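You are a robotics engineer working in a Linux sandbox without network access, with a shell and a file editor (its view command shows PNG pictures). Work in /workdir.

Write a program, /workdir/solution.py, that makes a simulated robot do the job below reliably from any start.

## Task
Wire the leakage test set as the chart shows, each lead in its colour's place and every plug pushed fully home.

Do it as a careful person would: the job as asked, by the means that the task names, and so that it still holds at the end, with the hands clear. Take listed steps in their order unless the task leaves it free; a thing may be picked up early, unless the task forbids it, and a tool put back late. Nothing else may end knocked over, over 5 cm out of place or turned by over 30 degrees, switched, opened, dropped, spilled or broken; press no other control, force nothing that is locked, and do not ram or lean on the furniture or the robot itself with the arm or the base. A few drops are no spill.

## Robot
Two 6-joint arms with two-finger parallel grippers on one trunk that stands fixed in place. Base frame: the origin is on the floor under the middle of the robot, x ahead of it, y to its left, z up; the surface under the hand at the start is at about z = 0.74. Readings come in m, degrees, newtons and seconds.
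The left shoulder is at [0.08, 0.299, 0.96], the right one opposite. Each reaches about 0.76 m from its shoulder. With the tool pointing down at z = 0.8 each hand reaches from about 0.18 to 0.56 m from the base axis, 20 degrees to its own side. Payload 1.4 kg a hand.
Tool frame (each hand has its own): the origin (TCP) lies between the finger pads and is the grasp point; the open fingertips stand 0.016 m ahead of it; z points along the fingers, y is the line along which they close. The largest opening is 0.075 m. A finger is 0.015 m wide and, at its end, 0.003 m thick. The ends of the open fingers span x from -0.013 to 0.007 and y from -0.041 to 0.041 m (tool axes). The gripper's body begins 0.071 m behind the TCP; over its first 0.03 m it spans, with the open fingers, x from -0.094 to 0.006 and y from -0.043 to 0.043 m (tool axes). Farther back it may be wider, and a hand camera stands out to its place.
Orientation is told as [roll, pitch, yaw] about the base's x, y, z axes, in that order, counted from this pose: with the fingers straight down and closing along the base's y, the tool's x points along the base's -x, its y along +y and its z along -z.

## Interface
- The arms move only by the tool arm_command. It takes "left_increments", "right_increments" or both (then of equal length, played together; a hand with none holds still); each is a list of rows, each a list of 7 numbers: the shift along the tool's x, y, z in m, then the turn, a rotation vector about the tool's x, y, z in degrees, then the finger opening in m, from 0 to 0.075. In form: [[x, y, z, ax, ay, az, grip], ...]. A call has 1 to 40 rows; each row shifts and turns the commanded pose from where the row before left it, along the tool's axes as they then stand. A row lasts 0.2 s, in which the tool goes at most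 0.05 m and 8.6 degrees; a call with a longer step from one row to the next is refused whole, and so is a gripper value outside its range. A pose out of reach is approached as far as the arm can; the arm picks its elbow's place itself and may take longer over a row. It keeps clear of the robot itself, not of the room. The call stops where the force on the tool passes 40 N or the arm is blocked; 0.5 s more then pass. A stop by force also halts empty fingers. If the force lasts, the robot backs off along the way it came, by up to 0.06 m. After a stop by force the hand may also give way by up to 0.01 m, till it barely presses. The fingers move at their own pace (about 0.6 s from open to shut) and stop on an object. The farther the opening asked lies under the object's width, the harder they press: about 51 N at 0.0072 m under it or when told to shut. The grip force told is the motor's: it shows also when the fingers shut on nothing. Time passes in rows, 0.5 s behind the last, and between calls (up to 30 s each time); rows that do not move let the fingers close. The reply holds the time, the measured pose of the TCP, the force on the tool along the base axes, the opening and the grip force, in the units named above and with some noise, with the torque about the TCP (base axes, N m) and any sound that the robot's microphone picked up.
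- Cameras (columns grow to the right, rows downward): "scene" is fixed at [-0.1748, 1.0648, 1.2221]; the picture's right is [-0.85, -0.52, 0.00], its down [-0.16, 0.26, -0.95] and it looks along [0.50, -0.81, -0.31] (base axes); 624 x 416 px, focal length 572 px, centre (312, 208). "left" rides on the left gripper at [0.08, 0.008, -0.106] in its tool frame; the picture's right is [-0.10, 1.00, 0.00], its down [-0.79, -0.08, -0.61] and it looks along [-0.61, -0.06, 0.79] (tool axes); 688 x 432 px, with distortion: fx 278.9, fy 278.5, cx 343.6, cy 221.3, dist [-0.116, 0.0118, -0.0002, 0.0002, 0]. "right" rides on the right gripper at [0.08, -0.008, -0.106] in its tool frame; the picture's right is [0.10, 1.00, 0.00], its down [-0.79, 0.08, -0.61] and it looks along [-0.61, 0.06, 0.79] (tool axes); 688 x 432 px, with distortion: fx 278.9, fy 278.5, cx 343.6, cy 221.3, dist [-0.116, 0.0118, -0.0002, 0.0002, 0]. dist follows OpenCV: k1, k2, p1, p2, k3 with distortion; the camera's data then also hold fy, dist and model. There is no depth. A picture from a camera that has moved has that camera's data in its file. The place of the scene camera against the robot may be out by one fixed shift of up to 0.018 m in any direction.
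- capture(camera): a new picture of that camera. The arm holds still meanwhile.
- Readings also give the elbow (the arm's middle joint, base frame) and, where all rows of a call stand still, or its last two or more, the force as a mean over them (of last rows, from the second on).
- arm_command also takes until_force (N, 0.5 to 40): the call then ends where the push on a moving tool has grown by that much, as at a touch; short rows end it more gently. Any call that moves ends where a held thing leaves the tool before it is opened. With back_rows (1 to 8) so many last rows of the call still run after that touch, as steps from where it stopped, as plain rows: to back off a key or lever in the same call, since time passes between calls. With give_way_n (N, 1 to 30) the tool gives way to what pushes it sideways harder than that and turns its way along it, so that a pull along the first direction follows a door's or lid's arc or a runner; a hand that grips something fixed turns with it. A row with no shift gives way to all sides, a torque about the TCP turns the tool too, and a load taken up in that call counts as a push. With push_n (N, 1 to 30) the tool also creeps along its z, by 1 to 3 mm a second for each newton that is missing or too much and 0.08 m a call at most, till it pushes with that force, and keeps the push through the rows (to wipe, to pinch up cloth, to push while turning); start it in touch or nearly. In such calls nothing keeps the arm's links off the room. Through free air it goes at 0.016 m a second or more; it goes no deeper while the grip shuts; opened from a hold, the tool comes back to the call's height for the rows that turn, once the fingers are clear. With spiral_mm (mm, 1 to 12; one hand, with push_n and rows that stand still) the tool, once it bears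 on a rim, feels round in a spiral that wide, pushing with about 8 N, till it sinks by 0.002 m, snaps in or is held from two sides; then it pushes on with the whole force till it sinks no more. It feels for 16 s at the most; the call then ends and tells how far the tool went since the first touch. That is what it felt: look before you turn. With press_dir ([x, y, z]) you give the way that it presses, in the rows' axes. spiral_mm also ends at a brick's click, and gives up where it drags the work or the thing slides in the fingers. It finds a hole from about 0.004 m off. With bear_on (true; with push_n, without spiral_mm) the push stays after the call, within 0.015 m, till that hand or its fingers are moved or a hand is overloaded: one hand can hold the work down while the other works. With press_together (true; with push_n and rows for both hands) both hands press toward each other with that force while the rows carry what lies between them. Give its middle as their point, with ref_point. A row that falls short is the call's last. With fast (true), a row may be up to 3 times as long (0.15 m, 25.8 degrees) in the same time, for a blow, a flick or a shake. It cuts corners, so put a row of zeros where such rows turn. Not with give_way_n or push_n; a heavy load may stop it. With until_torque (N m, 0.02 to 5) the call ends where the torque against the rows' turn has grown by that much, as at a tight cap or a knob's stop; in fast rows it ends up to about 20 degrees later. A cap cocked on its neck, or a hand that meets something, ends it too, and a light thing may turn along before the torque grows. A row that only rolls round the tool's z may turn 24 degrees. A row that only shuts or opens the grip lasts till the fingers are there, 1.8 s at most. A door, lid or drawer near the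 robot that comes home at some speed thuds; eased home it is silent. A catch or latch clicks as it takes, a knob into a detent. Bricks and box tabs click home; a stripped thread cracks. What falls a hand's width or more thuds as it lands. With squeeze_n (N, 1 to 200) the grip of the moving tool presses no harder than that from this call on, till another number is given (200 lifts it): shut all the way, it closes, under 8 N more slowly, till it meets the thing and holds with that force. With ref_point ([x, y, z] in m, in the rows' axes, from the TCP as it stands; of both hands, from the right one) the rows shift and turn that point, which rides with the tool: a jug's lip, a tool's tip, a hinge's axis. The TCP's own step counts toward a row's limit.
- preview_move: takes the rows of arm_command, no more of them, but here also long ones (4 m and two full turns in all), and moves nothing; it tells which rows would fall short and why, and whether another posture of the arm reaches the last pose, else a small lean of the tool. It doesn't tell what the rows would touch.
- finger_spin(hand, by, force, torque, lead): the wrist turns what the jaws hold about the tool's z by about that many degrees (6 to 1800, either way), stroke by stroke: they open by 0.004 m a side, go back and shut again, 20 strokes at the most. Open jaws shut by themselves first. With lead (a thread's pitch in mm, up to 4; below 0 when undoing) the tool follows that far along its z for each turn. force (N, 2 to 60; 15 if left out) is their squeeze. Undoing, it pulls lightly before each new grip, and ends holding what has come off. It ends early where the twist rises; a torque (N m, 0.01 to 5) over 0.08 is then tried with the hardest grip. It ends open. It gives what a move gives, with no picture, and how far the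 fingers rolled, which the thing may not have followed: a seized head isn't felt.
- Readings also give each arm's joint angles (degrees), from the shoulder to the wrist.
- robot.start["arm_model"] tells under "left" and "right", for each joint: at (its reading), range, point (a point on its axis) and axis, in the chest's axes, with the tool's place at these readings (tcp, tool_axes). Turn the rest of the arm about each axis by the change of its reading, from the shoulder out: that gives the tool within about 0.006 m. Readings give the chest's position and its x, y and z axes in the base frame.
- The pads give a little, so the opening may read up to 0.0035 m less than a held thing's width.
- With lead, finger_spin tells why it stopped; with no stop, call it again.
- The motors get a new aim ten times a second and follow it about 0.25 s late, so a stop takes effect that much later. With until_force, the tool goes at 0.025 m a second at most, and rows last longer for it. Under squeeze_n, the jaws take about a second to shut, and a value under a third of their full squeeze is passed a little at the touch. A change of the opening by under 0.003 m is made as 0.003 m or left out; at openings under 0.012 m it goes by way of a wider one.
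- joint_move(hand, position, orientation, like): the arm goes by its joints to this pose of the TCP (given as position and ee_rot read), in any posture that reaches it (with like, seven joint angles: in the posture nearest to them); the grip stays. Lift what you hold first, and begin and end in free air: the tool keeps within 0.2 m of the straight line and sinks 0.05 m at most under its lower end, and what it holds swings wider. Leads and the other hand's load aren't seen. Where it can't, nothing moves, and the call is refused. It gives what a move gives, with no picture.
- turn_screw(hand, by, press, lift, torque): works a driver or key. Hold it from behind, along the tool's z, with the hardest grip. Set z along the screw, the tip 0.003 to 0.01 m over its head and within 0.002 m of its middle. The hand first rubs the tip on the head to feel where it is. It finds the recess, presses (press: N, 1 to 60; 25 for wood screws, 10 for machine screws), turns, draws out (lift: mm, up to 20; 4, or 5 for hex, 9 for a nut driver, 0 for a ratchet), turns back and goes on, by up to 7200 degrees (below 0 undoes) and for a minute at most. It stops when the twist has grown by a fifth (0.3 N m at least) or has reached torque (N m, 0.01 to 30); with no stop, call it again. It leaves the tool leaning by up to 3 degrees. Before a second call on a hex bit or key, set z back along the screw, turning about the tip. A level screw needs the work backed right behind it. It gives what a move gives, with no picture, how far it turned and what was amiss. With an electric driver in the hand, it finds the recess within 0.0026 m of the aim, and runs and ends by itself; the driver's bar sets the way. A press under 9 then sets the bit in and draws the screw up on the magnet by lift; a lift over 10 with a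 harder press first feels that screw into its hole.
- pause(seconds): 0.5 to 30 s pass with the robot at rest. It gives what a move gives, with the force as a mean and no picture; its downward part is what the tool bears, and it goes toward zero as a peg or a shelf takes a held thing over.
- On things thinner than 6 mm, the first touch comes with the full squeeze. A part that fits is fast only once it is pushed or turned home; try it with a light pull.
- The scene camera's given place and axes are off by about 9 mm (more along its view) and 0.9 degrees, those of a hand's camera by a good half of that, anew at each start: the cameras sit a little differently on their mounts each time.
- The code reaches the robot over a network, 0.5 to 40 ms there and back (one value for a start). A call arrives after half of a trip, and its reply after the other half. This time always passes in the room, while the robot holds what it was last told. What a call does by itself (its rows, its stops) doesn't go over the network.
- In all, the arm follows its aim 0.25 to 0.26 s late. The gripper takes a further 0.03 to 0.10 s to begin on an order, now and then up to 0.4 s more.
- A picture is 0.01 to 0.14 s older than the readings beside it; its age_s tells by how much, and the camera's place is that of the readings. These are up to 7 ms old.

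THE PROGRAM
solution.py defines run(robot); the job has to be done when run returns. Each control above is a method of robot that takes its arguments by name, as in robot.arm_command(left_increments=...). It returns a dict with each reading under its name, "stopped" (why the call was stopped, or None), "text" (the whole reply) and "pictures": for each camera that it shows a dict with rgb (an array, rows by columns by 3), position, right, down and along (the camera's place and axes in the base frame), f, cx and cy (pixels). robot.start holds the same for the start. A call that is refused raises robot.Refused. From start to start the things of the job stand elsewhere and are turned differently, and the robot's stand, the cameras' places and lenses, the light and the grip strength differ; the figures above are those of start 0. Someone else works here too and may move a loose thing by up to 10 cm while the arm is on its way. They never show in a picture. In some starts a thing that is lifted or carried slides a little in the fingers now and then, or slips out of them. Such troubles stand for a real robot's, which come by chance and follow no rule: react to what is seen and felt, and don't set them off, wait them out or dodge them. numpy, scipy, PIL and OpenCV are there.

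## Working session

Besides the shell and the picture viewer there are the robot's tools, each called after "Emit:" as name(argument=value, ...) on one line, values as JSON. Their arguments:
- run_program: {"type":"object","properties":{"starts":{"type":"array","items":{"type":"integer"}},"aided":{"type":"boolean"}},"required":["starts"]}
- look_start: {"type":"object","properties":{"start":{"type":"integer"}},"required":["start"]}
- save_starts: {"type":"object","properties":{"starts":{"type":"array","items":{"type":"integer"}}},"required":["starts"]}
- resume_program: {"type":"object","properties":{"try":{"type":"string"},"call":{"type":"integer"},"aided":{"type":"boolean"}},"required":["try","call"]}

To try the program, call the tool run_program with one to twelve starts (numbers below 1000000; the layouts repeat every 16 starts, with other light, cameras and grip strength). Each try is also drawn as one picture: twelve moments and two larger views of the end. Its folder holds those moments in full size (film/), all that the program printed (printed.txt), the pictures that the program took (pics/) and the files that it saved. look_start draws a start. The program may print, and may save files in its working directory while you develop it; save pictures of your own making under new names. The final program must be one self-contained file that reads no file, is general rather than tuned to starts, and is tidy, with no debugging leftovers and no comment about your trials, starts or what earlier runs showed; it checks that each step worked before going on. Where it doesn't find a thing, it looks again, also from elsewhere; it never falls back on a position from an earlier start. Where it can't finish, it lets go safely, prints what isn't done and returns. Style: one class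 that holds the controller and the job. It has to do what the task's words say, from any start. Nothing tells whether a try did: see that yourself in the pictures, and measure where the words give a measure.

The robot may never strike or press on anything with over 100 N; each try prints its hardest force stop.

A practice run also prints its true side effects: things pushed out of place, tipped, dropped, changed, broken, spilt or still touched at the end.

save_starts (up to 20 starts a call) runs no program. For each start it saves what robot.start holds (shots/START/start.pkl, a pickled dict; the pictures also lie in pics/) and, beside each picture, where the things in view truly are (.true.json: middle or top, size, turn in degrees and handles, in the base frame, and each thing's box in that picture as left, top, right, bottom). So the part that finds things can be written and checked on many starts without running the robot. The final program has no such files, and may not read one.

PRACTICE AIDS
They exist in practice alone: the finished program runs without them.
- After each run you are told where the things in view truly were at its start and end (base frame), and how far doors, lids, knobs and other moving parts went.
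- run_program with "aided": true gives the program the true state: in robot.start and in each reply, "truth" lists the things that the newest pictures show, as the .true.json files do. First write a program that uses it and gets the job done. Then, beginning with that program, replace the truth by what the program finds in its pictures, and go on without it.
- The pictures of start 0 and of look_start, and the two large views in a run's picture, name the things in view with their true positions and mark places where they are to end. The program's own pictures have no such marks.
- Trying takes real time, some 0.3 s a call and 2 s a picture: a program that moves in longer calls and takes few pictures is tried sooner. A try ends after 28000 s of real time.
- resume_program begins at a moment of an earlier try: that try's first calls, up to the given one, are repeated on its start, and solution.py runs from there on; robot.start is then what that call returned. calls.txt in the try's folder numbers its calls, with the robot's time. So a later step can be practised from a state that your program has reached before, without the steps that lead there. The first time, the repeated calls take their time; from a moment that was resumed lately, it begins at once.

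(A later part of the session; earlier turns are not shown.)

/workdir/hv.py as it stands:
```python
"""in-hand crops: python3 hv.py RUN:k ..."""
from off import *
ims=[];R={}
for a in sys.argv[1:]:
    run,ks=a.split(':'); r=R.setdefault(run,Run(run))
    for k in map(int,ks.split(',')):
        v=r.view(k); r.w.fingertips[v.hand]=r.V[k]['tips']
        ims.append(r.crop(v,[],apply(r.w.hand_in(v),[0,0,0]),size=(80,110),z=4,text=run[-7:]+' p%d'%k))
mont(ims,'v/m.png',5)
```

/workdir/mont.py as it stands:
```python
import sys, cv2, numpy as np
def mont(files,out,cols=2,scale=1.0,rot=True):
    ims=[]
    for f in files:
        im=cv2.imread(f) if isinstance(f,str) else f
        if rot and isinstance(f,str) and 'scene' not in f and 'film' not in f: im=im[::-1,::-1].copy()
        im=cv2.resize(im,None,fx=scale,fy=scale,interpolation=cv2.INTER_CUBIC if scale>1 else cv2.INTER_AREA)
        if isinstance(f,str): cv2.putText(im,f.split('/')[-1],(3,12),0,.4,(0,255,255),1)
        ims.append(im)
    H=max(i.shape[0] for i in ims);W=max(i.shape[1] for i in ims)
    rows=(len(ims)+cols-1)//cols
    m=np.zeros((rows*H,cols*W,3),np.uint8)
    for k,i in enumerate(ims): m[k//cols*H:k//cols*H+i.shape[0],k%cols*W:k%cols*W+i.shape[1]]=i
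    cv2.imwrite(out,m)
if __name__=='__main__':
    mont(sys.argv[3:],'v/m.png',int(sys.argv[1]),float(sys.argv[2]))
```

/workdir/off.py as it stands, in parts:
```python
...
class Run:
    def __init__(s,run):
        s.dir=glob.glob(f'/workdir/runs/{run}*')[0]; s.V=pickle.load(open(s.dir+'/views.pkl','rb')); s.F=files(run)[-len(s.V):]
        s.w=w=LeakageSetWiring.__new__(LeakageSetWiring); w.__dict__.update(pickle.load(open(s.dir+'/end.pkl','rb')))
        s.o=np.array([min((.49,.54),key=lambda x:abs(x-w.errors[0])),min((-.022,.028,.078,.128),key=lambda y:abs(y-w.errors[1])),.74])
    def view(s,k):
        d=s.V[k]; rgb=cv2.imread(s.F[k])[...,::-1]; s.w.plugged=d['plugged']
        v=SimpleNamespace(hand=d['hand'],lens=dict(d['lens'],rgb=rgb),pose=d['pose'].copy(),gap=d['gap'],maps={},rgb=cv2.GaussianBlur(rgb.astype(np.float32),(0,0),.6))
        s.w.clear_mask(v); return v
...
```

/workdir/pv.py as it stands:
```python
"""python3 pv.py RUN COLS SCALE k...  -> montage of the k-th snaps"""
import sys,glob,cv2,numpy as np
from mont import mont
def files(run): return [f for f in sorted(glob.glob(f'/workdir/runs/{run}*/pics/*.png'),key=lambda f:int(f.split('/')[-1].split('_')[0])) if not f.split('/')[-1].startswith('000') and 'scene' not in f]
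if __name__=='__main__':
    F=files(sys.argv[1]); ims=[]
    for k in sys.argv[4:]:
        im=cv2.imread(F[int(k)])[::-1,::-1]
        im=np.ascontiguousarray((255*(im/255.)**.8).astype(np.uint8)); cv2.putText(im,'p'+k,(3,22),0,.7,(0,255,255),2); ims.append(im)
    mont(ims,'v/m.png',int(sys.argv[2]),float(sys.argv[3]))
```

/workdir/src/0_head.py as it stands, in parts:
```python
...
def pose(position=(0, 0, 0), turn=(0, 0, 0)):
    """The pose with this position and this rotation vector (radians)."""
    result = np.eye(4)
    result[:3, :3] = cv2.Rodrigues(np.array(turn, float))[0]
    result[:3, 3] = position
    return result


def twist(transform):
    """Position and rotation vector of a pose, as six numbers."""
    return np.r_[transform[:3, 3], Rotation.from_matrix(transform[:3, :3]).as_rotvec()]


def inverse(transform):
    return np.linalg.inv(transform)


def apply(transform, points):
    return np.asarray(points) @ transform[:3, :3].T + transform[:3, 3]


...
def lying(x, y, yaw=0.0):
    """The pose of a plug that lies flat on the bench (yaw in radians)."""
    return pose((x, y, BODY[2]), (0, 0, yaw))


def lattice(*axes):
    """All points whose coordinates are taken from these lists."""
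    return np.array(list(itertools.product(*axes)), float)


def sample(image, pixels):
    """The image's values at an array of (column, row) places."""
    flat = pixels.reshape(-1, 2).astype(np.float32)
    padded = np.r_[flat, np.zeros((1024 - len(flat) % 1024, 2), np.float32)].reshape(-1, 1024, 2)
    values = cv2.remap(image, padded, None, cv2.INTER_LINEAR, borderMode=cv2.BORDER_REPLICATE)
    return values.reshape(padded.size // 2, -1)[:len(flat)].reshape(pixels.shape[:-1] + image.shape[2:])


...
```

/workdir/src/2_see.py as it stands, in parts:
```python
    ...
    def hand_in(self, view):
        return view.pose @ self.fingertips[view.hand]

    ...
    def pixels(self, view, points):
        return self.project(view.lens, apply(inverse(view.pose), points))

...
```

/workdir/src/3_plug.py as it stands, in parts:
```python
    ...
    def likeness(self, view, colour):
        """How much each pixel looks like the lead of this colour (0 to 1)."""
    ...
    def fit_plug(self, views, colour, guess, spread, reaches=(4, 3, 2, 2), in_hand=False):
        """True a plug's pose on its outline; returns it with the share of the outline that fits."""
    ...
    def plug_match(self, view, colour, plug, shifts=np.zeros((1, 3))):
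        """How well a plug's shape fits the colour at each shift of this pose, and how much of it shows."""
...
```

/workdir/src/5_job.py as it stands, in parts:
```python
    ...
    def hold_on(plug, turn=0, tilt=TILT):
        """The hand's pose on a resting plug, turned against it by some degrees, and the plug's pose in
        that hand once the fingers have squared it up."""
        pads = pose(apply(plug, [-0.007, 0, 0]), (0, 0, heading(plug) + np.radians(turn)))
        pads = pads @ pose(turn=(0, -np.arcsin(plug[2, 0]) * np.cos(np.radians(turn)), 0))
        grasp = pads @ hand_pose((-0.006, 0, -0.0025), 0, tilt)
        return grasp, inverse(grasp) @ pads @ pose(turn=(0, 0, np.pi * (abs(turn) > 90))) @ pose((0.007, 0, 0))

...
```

View /workdir/v/m.png

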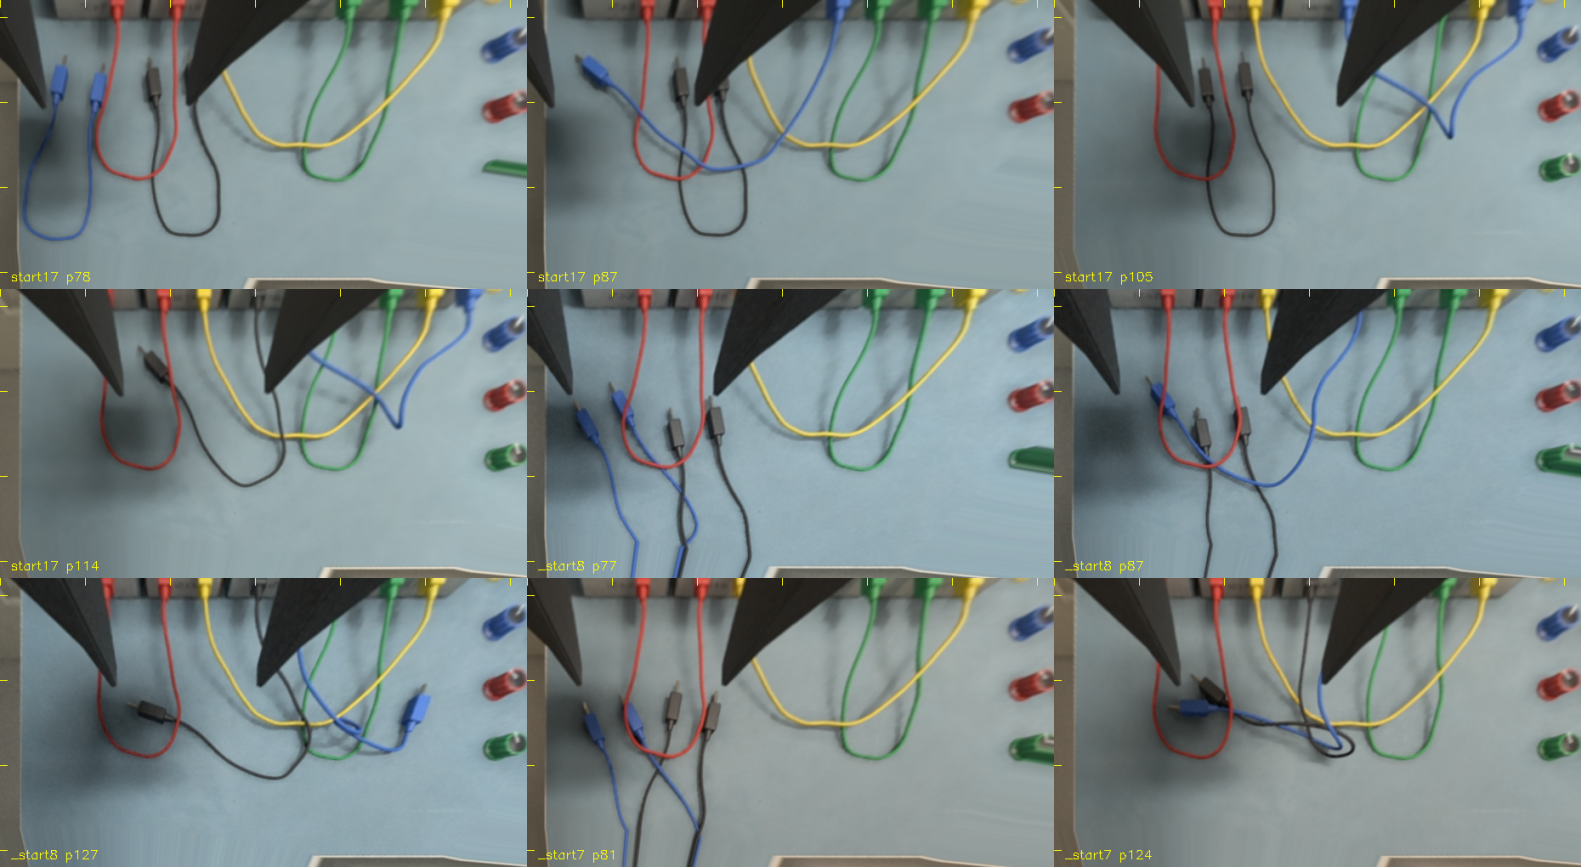

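```bash
cd /workdir; cat > sh.py <<'E'
import sys,glob,re,numpy as np
rows=[]
for d in sorted(sum([glob.glob('/workdir/runs/'+a+'*') for a in sys.argv[1:]],[])):
    E={}
    for l in open(d+'/printed.txt'):
        w=l.split()
        if w and w[0] in('hover','seen','shut','lifted','stand') and 'err' in l:
            e=np.array([float(x) for x in re.search(r'err \[(.*?)\]',l).group(1).split()])-[.5,.5,0]; h=np.radians(float(re.search(r' h(\S+) p',l).group(1)))
            if w[0]=='hover': E={}
            if w[0] in E: continue
            E[w[0]]=(e[0]*np.cos(h)+e[1]*np.sin(h),e[2],float(re.search(r' q(\S+)',l).group(1)),float(l.split()[-1]))
            if w[0]=='stand': print(d[-7:],w[1][:3],w[3],' '.join('%s %4.1f/%4.1f'%(k[:3],*E[k][:2]) for k in E),'q%.2f z%.0f tilt%d'%(E['seen'][2],1e3*E['shut'][2],E['stand'][3]), '***' if abs(E['seen'][0]-E['shut'][0])>3 else '')
E
python3 sh.py 015
```

```text
_start1 red p27 hov -1.6/ 2.2 see -2.1/ 2.3 shu -1.2/ 2.2 lif -0.9/ 2.1 sta -0.6/ 0.6 q0.82 z8 tilt92 
_start1 red p36 hov  1.3/ 0.3 see  2.3/ 0.3 shu  1.1/ 0.3 lif  1.3/ 0.4 sta  0.8/ 0.2 q0.90 z4 tilt89 
_start1 gre p45 hov -0.1/-0.1 see  0.4/-0.0 shu -0.1/-0.1 lif  0.0/-0.5 sta  0.4/-0.1 q0.82 z5 tilt90 
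_start1 gre p58 hov -0.4/ 0.1 see  1.6/-0.7 shu -0.4/-0.9 lif -0.2/-1.1 sta  0.2/-0.3 q0.83 z5 tilt90 
_start1 yel p67 hov -0.8/ 1.4 see -0.7/ 1.4 shu -1.0/ 1.4 lif -0.6/ 1.6 sta -1.2/ 0.7 q0.97 z7 tilt92 
_start1 yel p76 hov  3.2/ 0.5 see  2.1/ 0.5 shu  2.7/ 0.5 lif  3.5/ 0.3 sta  3.2/-1.1 q0.79 z6 tilt90 
_start1 blu p85 hov  0.6/ 0.1 see  1.2/ 0.3 shu  0.4/ 0.1 lif  0.6/-0.1 sta  1.0/-0.8 q0.81 z5 tilt90 
_start1 blu p117 hov  0.5/ 0.2 see  0.8/ 0.2 shu  0.5/ 0.2 lif  1.6/ 0.9 sta  1.7/-0.8 q0.49 z5 tilt90 
start17 red p27 hov -1.6/ 2.1 see -2.2/ 2.1 shu -1.9/ 2.1 lif -0.7/ 2.2 sta -0.8/ 0.7 q0.88 z7 tilt91 
start17 red p36 hov  0.6/ 0.4 see  3.5/-0.5 shu  0.5/-0.6 lif  3.5/-0.2 sta  3.2/-1.8 q0.79 z5 tilt88 ***
start17 gre p46 hov -0.2/ 0.0 see  0.2/ 0.0 shu -0.2/ 0.0 lif  0.2/ 0.3 sta -0.3/-0.1 q0.88 z5 tilt90 
start17 gre p55 hov -0.6/ 0.1 see  0.6/ 0.1 shu -0.5/ 0.1 lif  0.2/-0.5 sta  0.3/ 0.0 q0.82 z5 tilt90 
start17 yel p65 hov -0.6/ 1.3 see -0.8/ 1.4 shu -0.6/ 1.3 lif -1.2/ 0.9 sta -0.4/ 0.5 q0.88 z7 tilt93 
start17 yel p74 hov  3.5/ 0.2 see  2.3/ 0.4 shu  3.0/ 0.2 lif  3.4/-0.3 sta  3.5/-1.1 q0.87 z6 tilt89 
start17 blu p84 hov -1.3/ 1.8 see -1.3/ 1.0 shu -1.7/ 0.8 lif -1.3/ 1.0 sta -1.9/ 0.7 q0.88 z7 tilt93 
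start17 blu p101 hov  0.8/ 1.0 see  1.0/ 1.1 shu  0.7/ 1.0 lif  0.4/ 1.1 sta -0.8/-0.2 q0.73 z10 tilt90 
start17 bla p111 hov -0.7/ 0.4 see  0.6/ 0.4 shu -0.5/ 0.4 lif -0.5/ 0.2 sta  0.0/ 0.2 q0.57 z5 tilt90 
start17 bla p128 hov  0.3/ 0.0 see -0.2/ 0.1 shu  0.4/ 0.0 lif  0.7/-0.1 sta  1.2/-0.1 q0.62 z5 tilt109 
start21 red p28 hov -0.1/ 0.3 see  1.0/ 0.4 shu -0.1/ 0.3 lif  0.2/-0.4 sta -0.8/ 0.1 q0.91 z4 tilt90 
start21 red p38 hov  1.7/ 0.0 see  2.8/ 0.0 shu  2.5/ 0.0 lif  1.2/-0.2 sta  1.3/-0.1 q0.84 z7 tilt90 
start21 gre p47 hov  0.9/ 0.0 see  1.5/ 0.1 shu  0.3/ 0.0 lif  0.3/-0.6 sta  0.1/ 0.0 q0.77 z5 tilt91 
start21 gre p56 hov -0.1/ 0.4 see  2.0/ 0.5 shu  0.3/ 0.4 lif -1.3/-0.2 sta -0.8/-0.1 q0.85 z5 tilt90 
start21 yel p65 hov -0.3/ 0.5 see -0.6/ 0.5 shu -0.3/ 0.5 lif  0.5/-0.1 sta  0.2/ 0.4 q0.85 z5 tilt90 
start21 yel p80 hov  0.2/ 0.2 see  6.0/ 0.2 shu -0.7/ 0.2 lif  6.3/-1.8 sta  6.3/-2.5 q0.78 z7 tilt91 ***
start21 blu p90 hov  1.5/ 0.0 see -0.3/-0.2 shu  0.6/ 0.0 lif  1.1/ 0.8 sta  0.6/ 0.5 q0.57 z4 tilt91 
start21 blu p107 hov  0.9/-0.2 see  7.1/-5.3 shu  0.9/-5.2 lif  6.8/-5.6 sta  7.6/-5.6 q0.52 z6 tilt90 ***
start21 blu p119 hov -0.4/ 0.2 see -3.0/ 2.0 shu  1.4/ 1.4 lif -2.8/ 1.6 sta -3.7/ 1.4 q0.55 z7 tilt96 ***
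start21 blu p128 hov  0.8/-1.5 see  1.7/-1.9 shu  0.5/-1.5 lif  0.4/-0.3 sta -1.7/ 1.0 q0.68 z6 tilt89 
start21 bla p140 hov -0.1/ 0.2 see -1.0/ 0.2 shu -0.1/ 0.2 lif  0.9/-0.1 sta  0.1/ 0.1 q0.70 z5 tilt90 
start21 bla p177 hov  0.2/ 0.2 see  0.6/ 0.4 shu  0.3/ 0.2 lif -0.4/-0.0 sta -1.0/ 0.3 q0.89 z6 tilt90 
start23 red p27 hov -0.0/ 0.3 see  0.2/ 0.3 shu -0.2/ 0.3 lif  0.6/ 2.9 sta  1.2/ 0.7 q0.91 z4 tilt112 
start23 red p40 hov  0.3/ 0.3 see  1.3/ 0.4 shu  0.3/ 0.3 lif -0.5/ 0.5 sta -0.8/-0.4 q0.88 z5 tilt89 
start23 gre p49 hov  0.3/ 0.2 see  1.2/ 0.3 shu  0.3/ 0.2 lif -0.5/-0.4 sta -0.5/-0.6 q0.81 z5 tilt90 
start23 gre p58 hov -0.2/ 0.0 see  0.8/ 0.0 shu  0.2/ 0.0 lif -0.4/ 0.5 sta  0.0/-0.3 q0.69 z5 tilt90 
start23 yel p67 hov -0.6/ 0.3 see -0.4/ 0.4 shu -0.6/ 0.3 lif -0.1/ 0.6 sta -0.3/-0.2 q0.91 z6 tilt90 
start23 yel p76 hov -0.9/ 0.3 see -2.8/ 0.2 shu -0.9/ 0.3 lif -0.9/ 1.2 sta  1.3/ 0.8 q0.78 z3 tilt88 
start23 blu p90 hov  0.7/ 0.4 see  0.8/ 0.4 shu  0.7/ 0.4 lif  0.5/ 0.3 sta  1.4/ 0.0 q0.74 z5 tilt90 
start23 blu p101 hov -0.3/ 1.7 see -3.2/ 1.8 shu -0.6/ 1.7 lif -0.1/ 2.4 sta  0.8/-0.1 q0.92 z10 tilt95 
start23 bla p114 hov  0.6/ 0.1 see  0.2/ 0.3 shu -9.1/ 0.2 lif  1.1/ 0.2 sta  1.3/-1.0 q0.76 z7 tilt90 ***
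start23 bla p123 hov -0.0/ 0.0 see  3.4/ 0.1 shu -2.0/-0.0 lif  4.0/-0.1 sta  5.1/-5.7 q0.75 z5 tilt135 ***
_start7 red p28 hov  0.1/ 0.2 see  1.1/-0.6 shu -0.2/-0.8 lif  0.7/-1.1 sta  1.1/ 0.1 q0.93 z6 tilt91 
_start7 red p37 hov  1.0/ 0.2 see  0.4/ 0.3 shu  0.1/ 0.2 lif  0.3/-0.1 sta -0.2/ 0.3 q0.95 z4 tilt90 
_start7 gre p46 hov  0.6/-0.2 see  1.0/-0.1 shu  0.6/-0.2 lif  1.2/-0.6 sta  1.0/-0.4 q0.86 z5 tilt91 
_start7 gre p55 hov -0.1/ 0.1 see  0.6/ 0.2 shu -0.5/ 0.1 lif -0.5/ 0.4 sta -0.6/-0.3 q0.85 z5 tilt90 
_start7 yel p65 hov -0.6/ 0.3 see  2.4/-0.6 shu -0.6/-0.7 lif -1.0/-1.1 sta -0.9/ 0.4 q0.90 z5 tilt90 
_start7 yel p78 hov  1.2/-0.0 see -1.4/ 0.0 shu  0.4/-0.0 lif  3.7/-0.4 sta  3.5/-0.2 q0.84 z6 tilt88 
_start7 blu p87 hov  0.9/ 0.4 see  1.8/ 0.5 shu  0.9/ 0.4 lif  0.9/ 0.7 sta  0.8/-1.2 q0.71 z4 tilt89 
_start7 bla p121 hov -0.8/ 1.5 see -3.6/ 2.3 shu -1.2/ 2.5 lif -1.0/ 1.9 sta -0.9/ 0.4 q0.64 z7 tilt90 
_start7 bla p130 hov -0.4/ 0.3 see  2.4/-0.7 shu  0.2/-0.7 lif -0.4/ 0.2 sta  0.6/-1.3 q0.76 z4 tilt91 
_start7 blu p157 hov -1.1/ 1.5 see -2.1/ 2.1 shu -1.2/ 2.5 lif -1.3/ 2.5 sta -0.5/ 1.0 q0.77 z14 tilt90 
_start8 red p28 hov  0.0/ 0.2 see -0.7/ 0.2 shu -0.6/ 0.2 lif -0.2/ 0.8 sta  0.6/ 0.3 q0.88 z6 tilt90 
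_start8 red p37 hov -0.3/ 0.3 see -0.4/ 0.3 shu -0.8/ 0.3 lif  0.2/-0.5 sta -0.4/-0.5 q0.87 z4 tilt90 
_start8 gre p46 hov  0.4/-0.0 see -0.5/ 0.0 shu -0.6/-0.0 lif  0.5/-0.3 sta  0.1/ 0.2 q0.78 z6 tilt90 
_start8 gre p56 hov -0.4/ 0.2 see  1.4/-0.6 shu -0.4/-0.8 lif -0.6/-0.5 sta -0.4/-1.2 q0.83 z5 tilt90 
_start8 yel p65 hov  0.1/ 0.3 see -0.0/ 0.4 shu -3.3/ 0.3 lif -0.3/ 0.4 sta -0.5/ 0.2 q0.95 z5 tilt90 ***
_start8 yel p74 hov  0.6/ 0.3 see  1.0/-1.9 shu -1.4/-1.7 lif -1.6/-2.0 sta -1.5/ 0.9 q0.58 z11 tilt93 
_start8 blu p83 hov  0.6/ 0.3 see  1.2/ 0.5 shu  0.6/ 0.3 lif  1.0/ 0.6 sta  0.4/-0.8 q0.83 z5 tilt90 
_start8 bla p124 hov -0.0/ 0.4 see  0.1/ 0.4 shu -0.0/ 0.4 lif  0.2/ 0.5 sta  0.4/-0.6 q0.48 z5 tilt89 
_start8 bla p133 hov  1.3/ 0.1 see  2.5/ 0.1 shu  1.2/ 0.1 lif  1.0/ 0.4 sta  1.8/-1.0 q0.92 z5 tilt90 
_start8 blu p146 hov  0.8/ 0.2 see  1.6/ 0.3 shu  0.7/ 0.2 lif  0.3/-0.0 sta  1.3/-1.2 q0.52 z5 tilt90 
```

```bash
cd /workdir; export OMP_NUM_THREADS=1; cat > ih.py <<'E'
"""offline in-hand evaluation"""
from off import *
import re
def cases(prefixes,tags=('lifted','stand')):
    for d in sorted(sum([glob.glob('/workdir/runs/'+a+'*') for a in prefixes],[])):
        try: r=Run(d.split('/')[-1]+'$'[:0]) if False else None
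        except: pass
        name=d.split('/')[-1]
        if not os.path.exists(d+'/views.pkl') or os.path.getsize(d+'/views.pkl')<1000: continue
        r=Run(name)
        for l in open(d+'/printed.txt'):
            w=l.split()
            if w and w[0] in tags:
                k=int(w[3][1:])
                if k>=len(r.V): continue
                v=r.view(k); r.w.fingertips[v.hand]=r.V[k]['tips']
                yield r,name,k,w[0],w[1],v,l
E
sed -i "s#glob.glob(f'/workdir/runs/{run}\*')\[0\]#sorted(glob.glob(f'/workdir/runs/{run}*'))[0]#" off.py
sed -i "s#glob.glob(f'/workdir/runs/{run}\*/pics/\*.png')#glob.glob(sorted(glob.glob(f'/workdir/runs/{run}*'))[0]+'/pics/*.png')#" pv.py
cat > t8.py <<'E'
from ih import *
for r,name,k,tag,c,v,l in cases(['015']):
    w=r.w; held=w.hold_on(lying(0,0))[1]; base=w.hand_in(v)@held
    fits=[]
    for p in (0,-12,12,-25,25,-40,40):
        st=base@pose((-.007,0,0),(0,np.radians(p),0))@pose((.007,0,0))
        plug,share=w.fit_plug([v],c,st,HELD,(6,4,3,2),in_hand=True)
        sl=twist(inverse(base@pose((-.007,0,0)))@plug@pose((-.007,0,0)))
        m=w.plug_match(v,c,plug)[0][0]
        fits.append((round(share,2),p,round(sl[2]*1e3,1),round(np.degrees(sl[4])),round(m,2)))
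    top = lattice(np.linspace(-0.014, 0.012, 9), np.linspace(-0.005, 0.005, 11), [BODY[2]])
    b=max(fits); plug=base@pose((0,0,fits[0][2]/1e3))
    own=sample(w.likeness(v,c),w.pixels(v,apply(plug,top))).mean()
    tilt=float(l.split()[-1]); tp=np.degrees(np.arcsin(base[2,0]))
    if abs(b[3])>6 or abs(tilt-90-tp)>6 or own<.85 or b[0]<.55: print(name[-7:],k,tag,c,'true %.0f'%-(tilt-90-tp),'own %.2f'%own,[tuple(map(float,f)) for f in (fits[0],b)])
E
time python3 t8.py
```

```text
_start1 44 lifted green true -0 own 0.59 [(0.79, 0.0, -0.5, 0.0, 0.7200000286102295), (0.79, 0.0, -0.5, 0.0, 0.7200000286102295)]
_start1 58 stand green true 0 own 0.69 [(0.87, 0.0, -0.2, 0.0, 0.7599999904632568), (0.88, -12.0, -0.4, -1.0, 0.7599999904632568)]
_start1 84 lifted blue true 0 own 0.45 [(0.65, 0.0, 0.1, 0.0, 0.7599999904632568), (0.66, -12.0, -0.1, -1.0, 0.7599999904632568)]
_start1 85 stand blue true 0 own 0.52 [(0.68, 0.0, 0.2, 0.0, 0.7099999785423279), (0.78, 25.0, -2.6, 33.0, 0.3799999952316284)]
_start1 102 lifted blue true -0 own 0.66 [(0.64, 0.0, 0.7, 1.0, 0.699999988079071), (0.71, 12.0, 0.1, 9.0, 0.44999998807907104)]
_start1 108 lifted blue true 1 own 0.62 [(0.81, 0.0, -1.6, 2.0, 0.7300000190734863), (0.81, 12.0, -1.3, 3.0, 0.7300000190734863)]
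_start1 116 lifted blue true 0 own 0.05 [(0.45, 0.0, -0.1, 0.0, 0.44999998807907104), (0.71, 25.0, -2.8, 31.0, 0.5400000214576721)]
_start1 117 stand blue true 0 own 0.30 [(0.71, 0.0, -0.3, 0.0, 0.550000011920929), (0.75, -12.0, -0.5, -1.0, 0.5600000023841858)]
_start1 126 lifted black true 2 own 0.32 [(0.51, 0.0, 0.9, -1.0, 0.30000001192092896), (0.51, 0.0, 0.9, -1.0, 0.30000001192092896)]
start17 45 lifted green true 0 own 0.50 [(0.78, 0.0, 0.4, 1.0, 0.7400000095367432), (0.78, 0.0, 0.4, 1.0, 0.7400000095367432)]
start17 46 stand green true 0 own 0.72 [(0.82, 0.0, 0.4, 1.0, 0.800000011920929), (0.84, 12.0, 0.4, 1.0, 0.800000011920929)]
start17 54 lifted green true 0 own 0.83 [(0.76, 0.0, 1.0, 1.0, 0.8299999833106995), (0.78, -12.0, 0.9, 0.0, 0.8399999737739563)]
start17 55 stand green true 0 own 0.73 [(0.88, 0.0, 1.1, 1.0, 0.8199999928474426), (0.89, -12.0, 1.1, 0.0, 0.8299999833106995)]
start17 83 lifted blue true -3 own 0.49 [(0.71, 0.0, -0.8, -2.0, 0.6299999952316284), (0.71, 0.0, -0.8, -2.0, 0.6299999952316284)]
start17 84 stand blue true -3 own 0.60 [(0.74, 0.0, -0.9, -1.0, 0.7699999809265137), (0.76, -12.0, -1.2, -2.0, 0.7799999713897705)]
start17 100 lifted blue true 0 own 0.23 [(0.66, 0.0, -1.6, -3.0, 0.5099999904632568), (0.66, 12.0, -1.5, -2.0, 0.5099999904632568)]
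start17 101 stand blue true 0 own 0.34 [(0.69, 0.0, -1.6, -3.0, 0.6399999856948853), (0.7, 12.0, -1.5, -2.0, 0.6299999952316284)]
start17 110 lifted black true 1 own 0.98 [(0.59, 0.0, 0.6, 0.0, 0.46000000834465027), (0.63, 12.0, 0.5, 11.0, 0.47999998927116394)]
start17 111 stand black true 0 own 1.00 [(0.51, 0.0, 0.4, 0.0, 0.44999998807907104), (0.6, 12.0, -0.3, 10.0, 0.36000001430511475)]
start17 128 stand black true -18 own 1.00 [(0.74, 0.0, -2.2, -8.0, 0.3400000035762787), (0.76, -12.0, -4.3, -15.0, 0.4300000071525574)]
start17 131 stand black true -18 own 1.00 [(0.68, 0.0, -1.4, -5.0, 0.38999998569488525), (0.82, -12.0, -4.7, -16.0, 0.5299999713897705)]
start21 38 stand red true 1 own 1.00 [(0.83, 0.0, -0.9, 1.0, 0.8399999737739563), (0.86, 25.0, -1.2, 10.0, 0.36000001430511475)]
start21 46 lifted green true -1 own 0.30 [(0.69, 0.0, -0.4, -2.0, 0.6399999856948853), (0.7, 12.0, -0.3, -1.0, 0.6299999952316284)]
start21 55 lifted green true 1 own 0.77 [(0.84, 0.0, 0.6, 0.0, 0.7599999904632568), (0.86, 25.0, -2.3, 26.0, 0.3499999940395355)]
start21 56 stand green true 1 own 0.57 [(0.75, 0.0, 0.5, 0.0, 0.6200000047683716), (0.78, 12.0, 0.4, 0.0, 0.6200000047683716)]
start21 89 lifted blue true -0 own 0.49 [(0.58, 0.0, -0.1, -1.0, 0.6200000047683716), (0.59, -12.0, -0.4, -2.0, 0.6299999952316284)]
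start21 90 stand blue true -1 own 0.47 [(0.42, 0.0, -0.5, -2.0, 0.5299999713897705), (0.43, 40.0, 0.8, 45.0, 0.05000000074505806)]
start21 93 stand blue true -1 own 0.62 [(0.47, 0.0, -0.5, -2.0, 0.550000011920929), (0.47, 0.0, -0.5, -2.0, 0.550000011920929)]
start21 96 stand blue true -1 own 0.44 [(0.53, 0.0, -0.7, -3.0, 0.36000001430511475), (0.53, 12.0, -1.3, 10.0, 0.10999999940395355)]
start21 99 stand blue true 0 own 0.34 [(0.71, 0.0, -0.4, -1.0, 0.4699999988079071), (0.71, 25.0, -1.3, 16.0, 0.3199999928474426)]
start21 106 lifted blue true -0 own 0.26 [(0.6, 0.0, 3.5, -1.0, 0.5299999713897705), (0.71, 25.0, -1.3, 28.0, 0.5)]
start21 107 stand blue true -0 own 0.31 [(0.52, 0.0, 3.3, 1.0, 0.49000000953674316), (0.74, 25.0, -1.6, 27.0, 0.4000000059604645)]
start21 118 lifted blue true -7 own 0.75 [(0.68, 0.0, 0.3, -5.0, 0.8100000023841858), (0.7, 12.0, -0.5, 7.0, 0.27000001072883606)]
start21 119 stand blue true -7 own 0.93 [(0.72, 0.0, 0.2, -5.0, 0.8100000023841858), (0.78, 12.0, -0.4, 4.0, 0.47999998927116394)]
start21 127 lifted blue true 2 own 0.63 [(0.59, 0.0, -0.1, 2.0, 0.6499999761581421), (0.77, 25.0, -1.5, 22.0, 0.5699999928474426)]
start21 128 stand blue true 1 own 0.43 [(0.67, 0.0, -0.2, 2.0, 0.550000011920929), (0.69, 25.0, -2.3, 29.0, 0.33000001311302185)]
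start21 130 stand blue true 1 own 0.71 [(0.74, 0.0, -0.2, 2.0, 0.7300000190734863), (0.82, -12.0, -0.5, 1.0, 0.7300000190734863)]
start21 139 lifted black true 0 own 0.99 [(0.65, 0.0, -1.8, -1.0, 0.7099999785423279), (0.77, 25.0, 0.6, 16.0, 0.2199999988079071)]
start21 140 stand black true 0 own 1.00 [(0.62, 0.0, -1.6, 0.0, 0.38999998569488525), (0.77, 25.0, -1.6, 12.0, 0.3499999940395355)]
start21 149 lifted black true 4 own 0.51 [(0.6, 0.0, -1.2, -6.0, 0.5299999713897705), (0.63, -12.0, -1.0, -17.0, 0.5400000214576721)]
start21 170 lifted black true 0 own 0.56 [(0.46, 0.0, -1.3, 1.0, 0.6100000143051147), (0.65, 25.0, -2.1, 21.0, 0.38999998569488525)]
start21 177 stand black true 1 own 1.00 [(0.74, 0.0, -1.7, 0.0, 0.4399999976158142), (0.83, 25.0, -2.3, 17.0, 0.3799999952316284)]
start23 26 lifted red true -22 own 1.00 [(0.74, 0.0, -1.1, -1.0, 0.7599999904632568), (0.74, 0.0, -1.1, -1.0, 0.7599999904632568)]
start23 27 stand red true -22 own 1.00 [(0.78, 0.0, -1.3, -2.0, 0.7400000095367432), (0.8, -12.0, -2.5, -5.0, 0.7599999904632568)]
start23 29 stand red true -22 own 1.00 [(0.71, 0.0, -1.0, -1.0, 0.7400000095367432), (0.79, -12.0, -3.1, -7.0, 0.7699999809265137)]
start23 39 lifted red true 1 own 0.76 [(0.82, 0.0, 0.7, 3.0, 0.6499999761581421), (0.83, -12.0, 0.6, 2.0, 0.6800000071525574)]
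start23 48 lifted green true -0 own 0.28 [(0.71, 0.0, 0.8, 1.0, 0.6299999952316284), (0.71, 12.0, 0.8, 1.0, 0.6100000143051147)]
start23 49 stand green true 0 own 0.59 [(0.91, 0.0, 0.6, 0.0, 0.7699999809265137), (0.91, 0.0, 0.6, 0.0, 0.7699999809265137)]
start23 57 lifted green true -0 own 0.94 [(0.62, 0.0, 0.1, 0.0, 0.8500000238418579), (0.65, 25.0, -3.0, 31.0, 0.38999998569488525)]
start23 58 stand green true 0 own 0.63 [(0.7, 0.0, 0.2, 0.0, 0.8100000023841858), (0.71, -12.0, -0.0, -1.0, 0.8100000023841858)]
start23 75 lifted yellow true 3 own 0.74 [(0.7, 0.0, 0.6, 2.0, 0.6800000071525574), (0.7, 0.0, 0.6, 2.0, 0.6800000071525574)]
start23 89 lifted blue true 1 own 0.79 [(0.92, 0.0, -0.7, -1.0, 0.7799999713897705), (0.95, -12.0, -1.0, -1.0, 0.7799999713897705)]
start23 90 stand blue true 0 own 0.42 [(0.8, 0.0, -0.7, 0.0, 0.6299999952316284), (0.8, 0.0, -0.7, 0.0, 0.6299999952316284)]
start23 101 stand blue true -5 own 0.79 [(0.91, 0.0, -3.3, -6.0, 0.8199999928474426), (0.92, -12.0, -3.9, -7.0, 0.8199999928474426)]
start23 113 lifted black true -0 own 1.00 [(0.51, 0.0, 0.0, -3.0, 0.6800000071525574), (0.66, 25.0, 0.0, 22.0, 0.11999999731779099)]
start23 114 stand black true -1 own 0.99 [(0.31, 0.0, -1.1, -6.0, 0.15000000596046448), (0.63, 40.0, -0.1, 34.0, 0.3700000047683716)]
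start23 123 stand black true -45 own 0.91 [(0.55, 0.0, 1.0, 4.0, 0.3400000035762787), (0.78, -40.0, -2.9, -42.0, 0.33000001311302185)]
_start7 45 lifted green true -1 own 0.38 [(0.79, 0.0, -0.0, -1.0, 0.6800000071525574), (0.79, 12.0, -0.0, 0.0, 0.6700000166893005)]
_start7 46 stand green true -1 own 0.83 [(0.91, 0.0, -0.1, -1.0, 0.8299999833106995), (0.91, 0.0, -0.1, -1.0, 0.8299999833106995)]
_start7 55 stand green true 0 own 0.59 [(0.82, 0.0, 0.3, 0.0, 0.7400000095367432), (0.82, 0.0, 0.3, 0.0, 0.7400000095367432)]
_start7 86 lifted blue true 1 own 0.64 [(0.86, 0.0, 1.0, 1.0, 0.7900000214576721), (0.89, -12.0, 0.9, 0.0, 0.800000011920929)]
_start7 87 stand blue true 1 own 0.39 [(0.83, 0.0, 0.8, 0.0, 0.6899999976158142), (0.83, 0.0, 0.8, 0.0, 0.6899999976158142)]
_start7 120 lifted black true 1 own 1.00 [(0.66, 0.0, -1.5, 1.0, 0.4699999988079071), (0.71, -40.0, -2.9, -39.0, 0.6899999976158142)]
_start7 129 lifted black true -1 own 0.95 [(0.85, 0.0, 1.6, -1.0, 0.6600000262260437), (0.88, -12.0, -1.0, -9.0, 0.7300000190734863)]
_start7 130 stand black true -1 own 1.00 [(0.51, 0.0, 1.6, -1.0, 0.3199999928474426), (0.59, -12.0, -0.9, -9.0, 0.30000001192092896)]
_start7 144 lifted blue true 23 own 0.81 [(0.54, 0.0, -2.8, -3.0, 0.4399999976158142), (0.55, 40.0, -1.3, 32.0, 0.30000001192092896)]
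_start7 156 lifted blue true -0 own 0.57 [(0.79, 0.0, -1.2, 1.0, 0.7400000095367432), (0.8, 12.0, -1.0, 2.0, 0.7300000190734863)]
_start7 157 stand blue true 0 own 0.66 [(0.82, 0.0, -1.6, 0.0, 0.7200000286102295), (0.83, -12.0, -2.1, 0.0, 0.7300000190734863)]
_start8 46 stand green true 0 own 0.81 [(0.73, 0.0, -1.6, -1.0, 0.8299999833106995), (0.74, -12.0, -2.0, -1.0, 0.8299999833106995)]
_start8 74 stand yellow true -3 own 1.00 [(0.69, 0.0, 0.1, -3.0, 0.8700000047683716), (0.7, 25.0, -0.7, 10.0, 0.3700000047683716)]
_start8 82 lifted blue true 1 own 0.84 [(0.88, 0.0, -0.8, -2.0, 0.7799999713897705), (0.88, 12.0, -0.7, -1.0, 0.7699999809265137)]
_start8 83 stand blue true 0 own 0.70 [(0.9, 0.0, -0.9, -1.0, 0.75), (0.91, -12.0, -1.2, -2.0, 0.7599999904632568)]
_start8 94 lifted blue true 1 own 0.32 [(0.74, 0.0, -1.0, 1.0, 0.75), (0.74, 12.0, -0.9, 2.0, 0.75)]
_start8 102 lifted blue true -1 own 0.97 [(0.84, 0.0, -1.6, -1.0, 0.7400000095367432), (0.85, -12.0, -3.7, -7.0, 0.8100000023841858)]
_start8 123 lifted black true 1 own 1.00 [(0.38, 0.0, -0.2, 0.0, 0.4099999964237213), (0.49, 12.0, -0.8, 10.0, 0.2800000011920929)]
_start8 124 stand black true 1 own 1.00 [(0.43, 0.0, -0.7, -1.0, 0.3199999928474426), (0.43, 25.0, 0.1, 12.0, 0.23000000417232513)]
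_start8 133 stand black true 0 own 1.00 [(0.5, 0.0, -0.1, 0.0, 0.4000000059604645), (0.57, 12.0, 0.2, 9.0, 0.3199999928474426)]
_start8 145 lifted blue true 0 own 0.13 [(0.43, 0.0, 0.0, -1.0, 0.46000000834465027), (0.67, 40.0, -2.1, 41.0, 0.5199999809265137)]
_start8 146 stand blue true 0 own 0.62 [(0.78, 0.0, -0.2, -1.0, 0.7099999785423279), (0.79, 12.0, -0.2, -1.0, 0.7099999785423279)]
real	0m19.165s
user	0m17.942s
sys	0m0.819s
```

```bash
cd /workdir; export OMP_NUM_THREADS=1; sed -i 's/size=(80,110),z=4/size=(66,100),z=3/; s/,5)$/,8)/' hv.py; python3 hv.py 015_start23:25,26,27,29,48,101,113,114 015_start17:126,127,128,131,100,110,111 015_start1:116,126 015_start8:145,123,124,133 015_start7:120,130 015_start21:149,170,177,139,140,127,46,55,119
```

```text
(no output)
```

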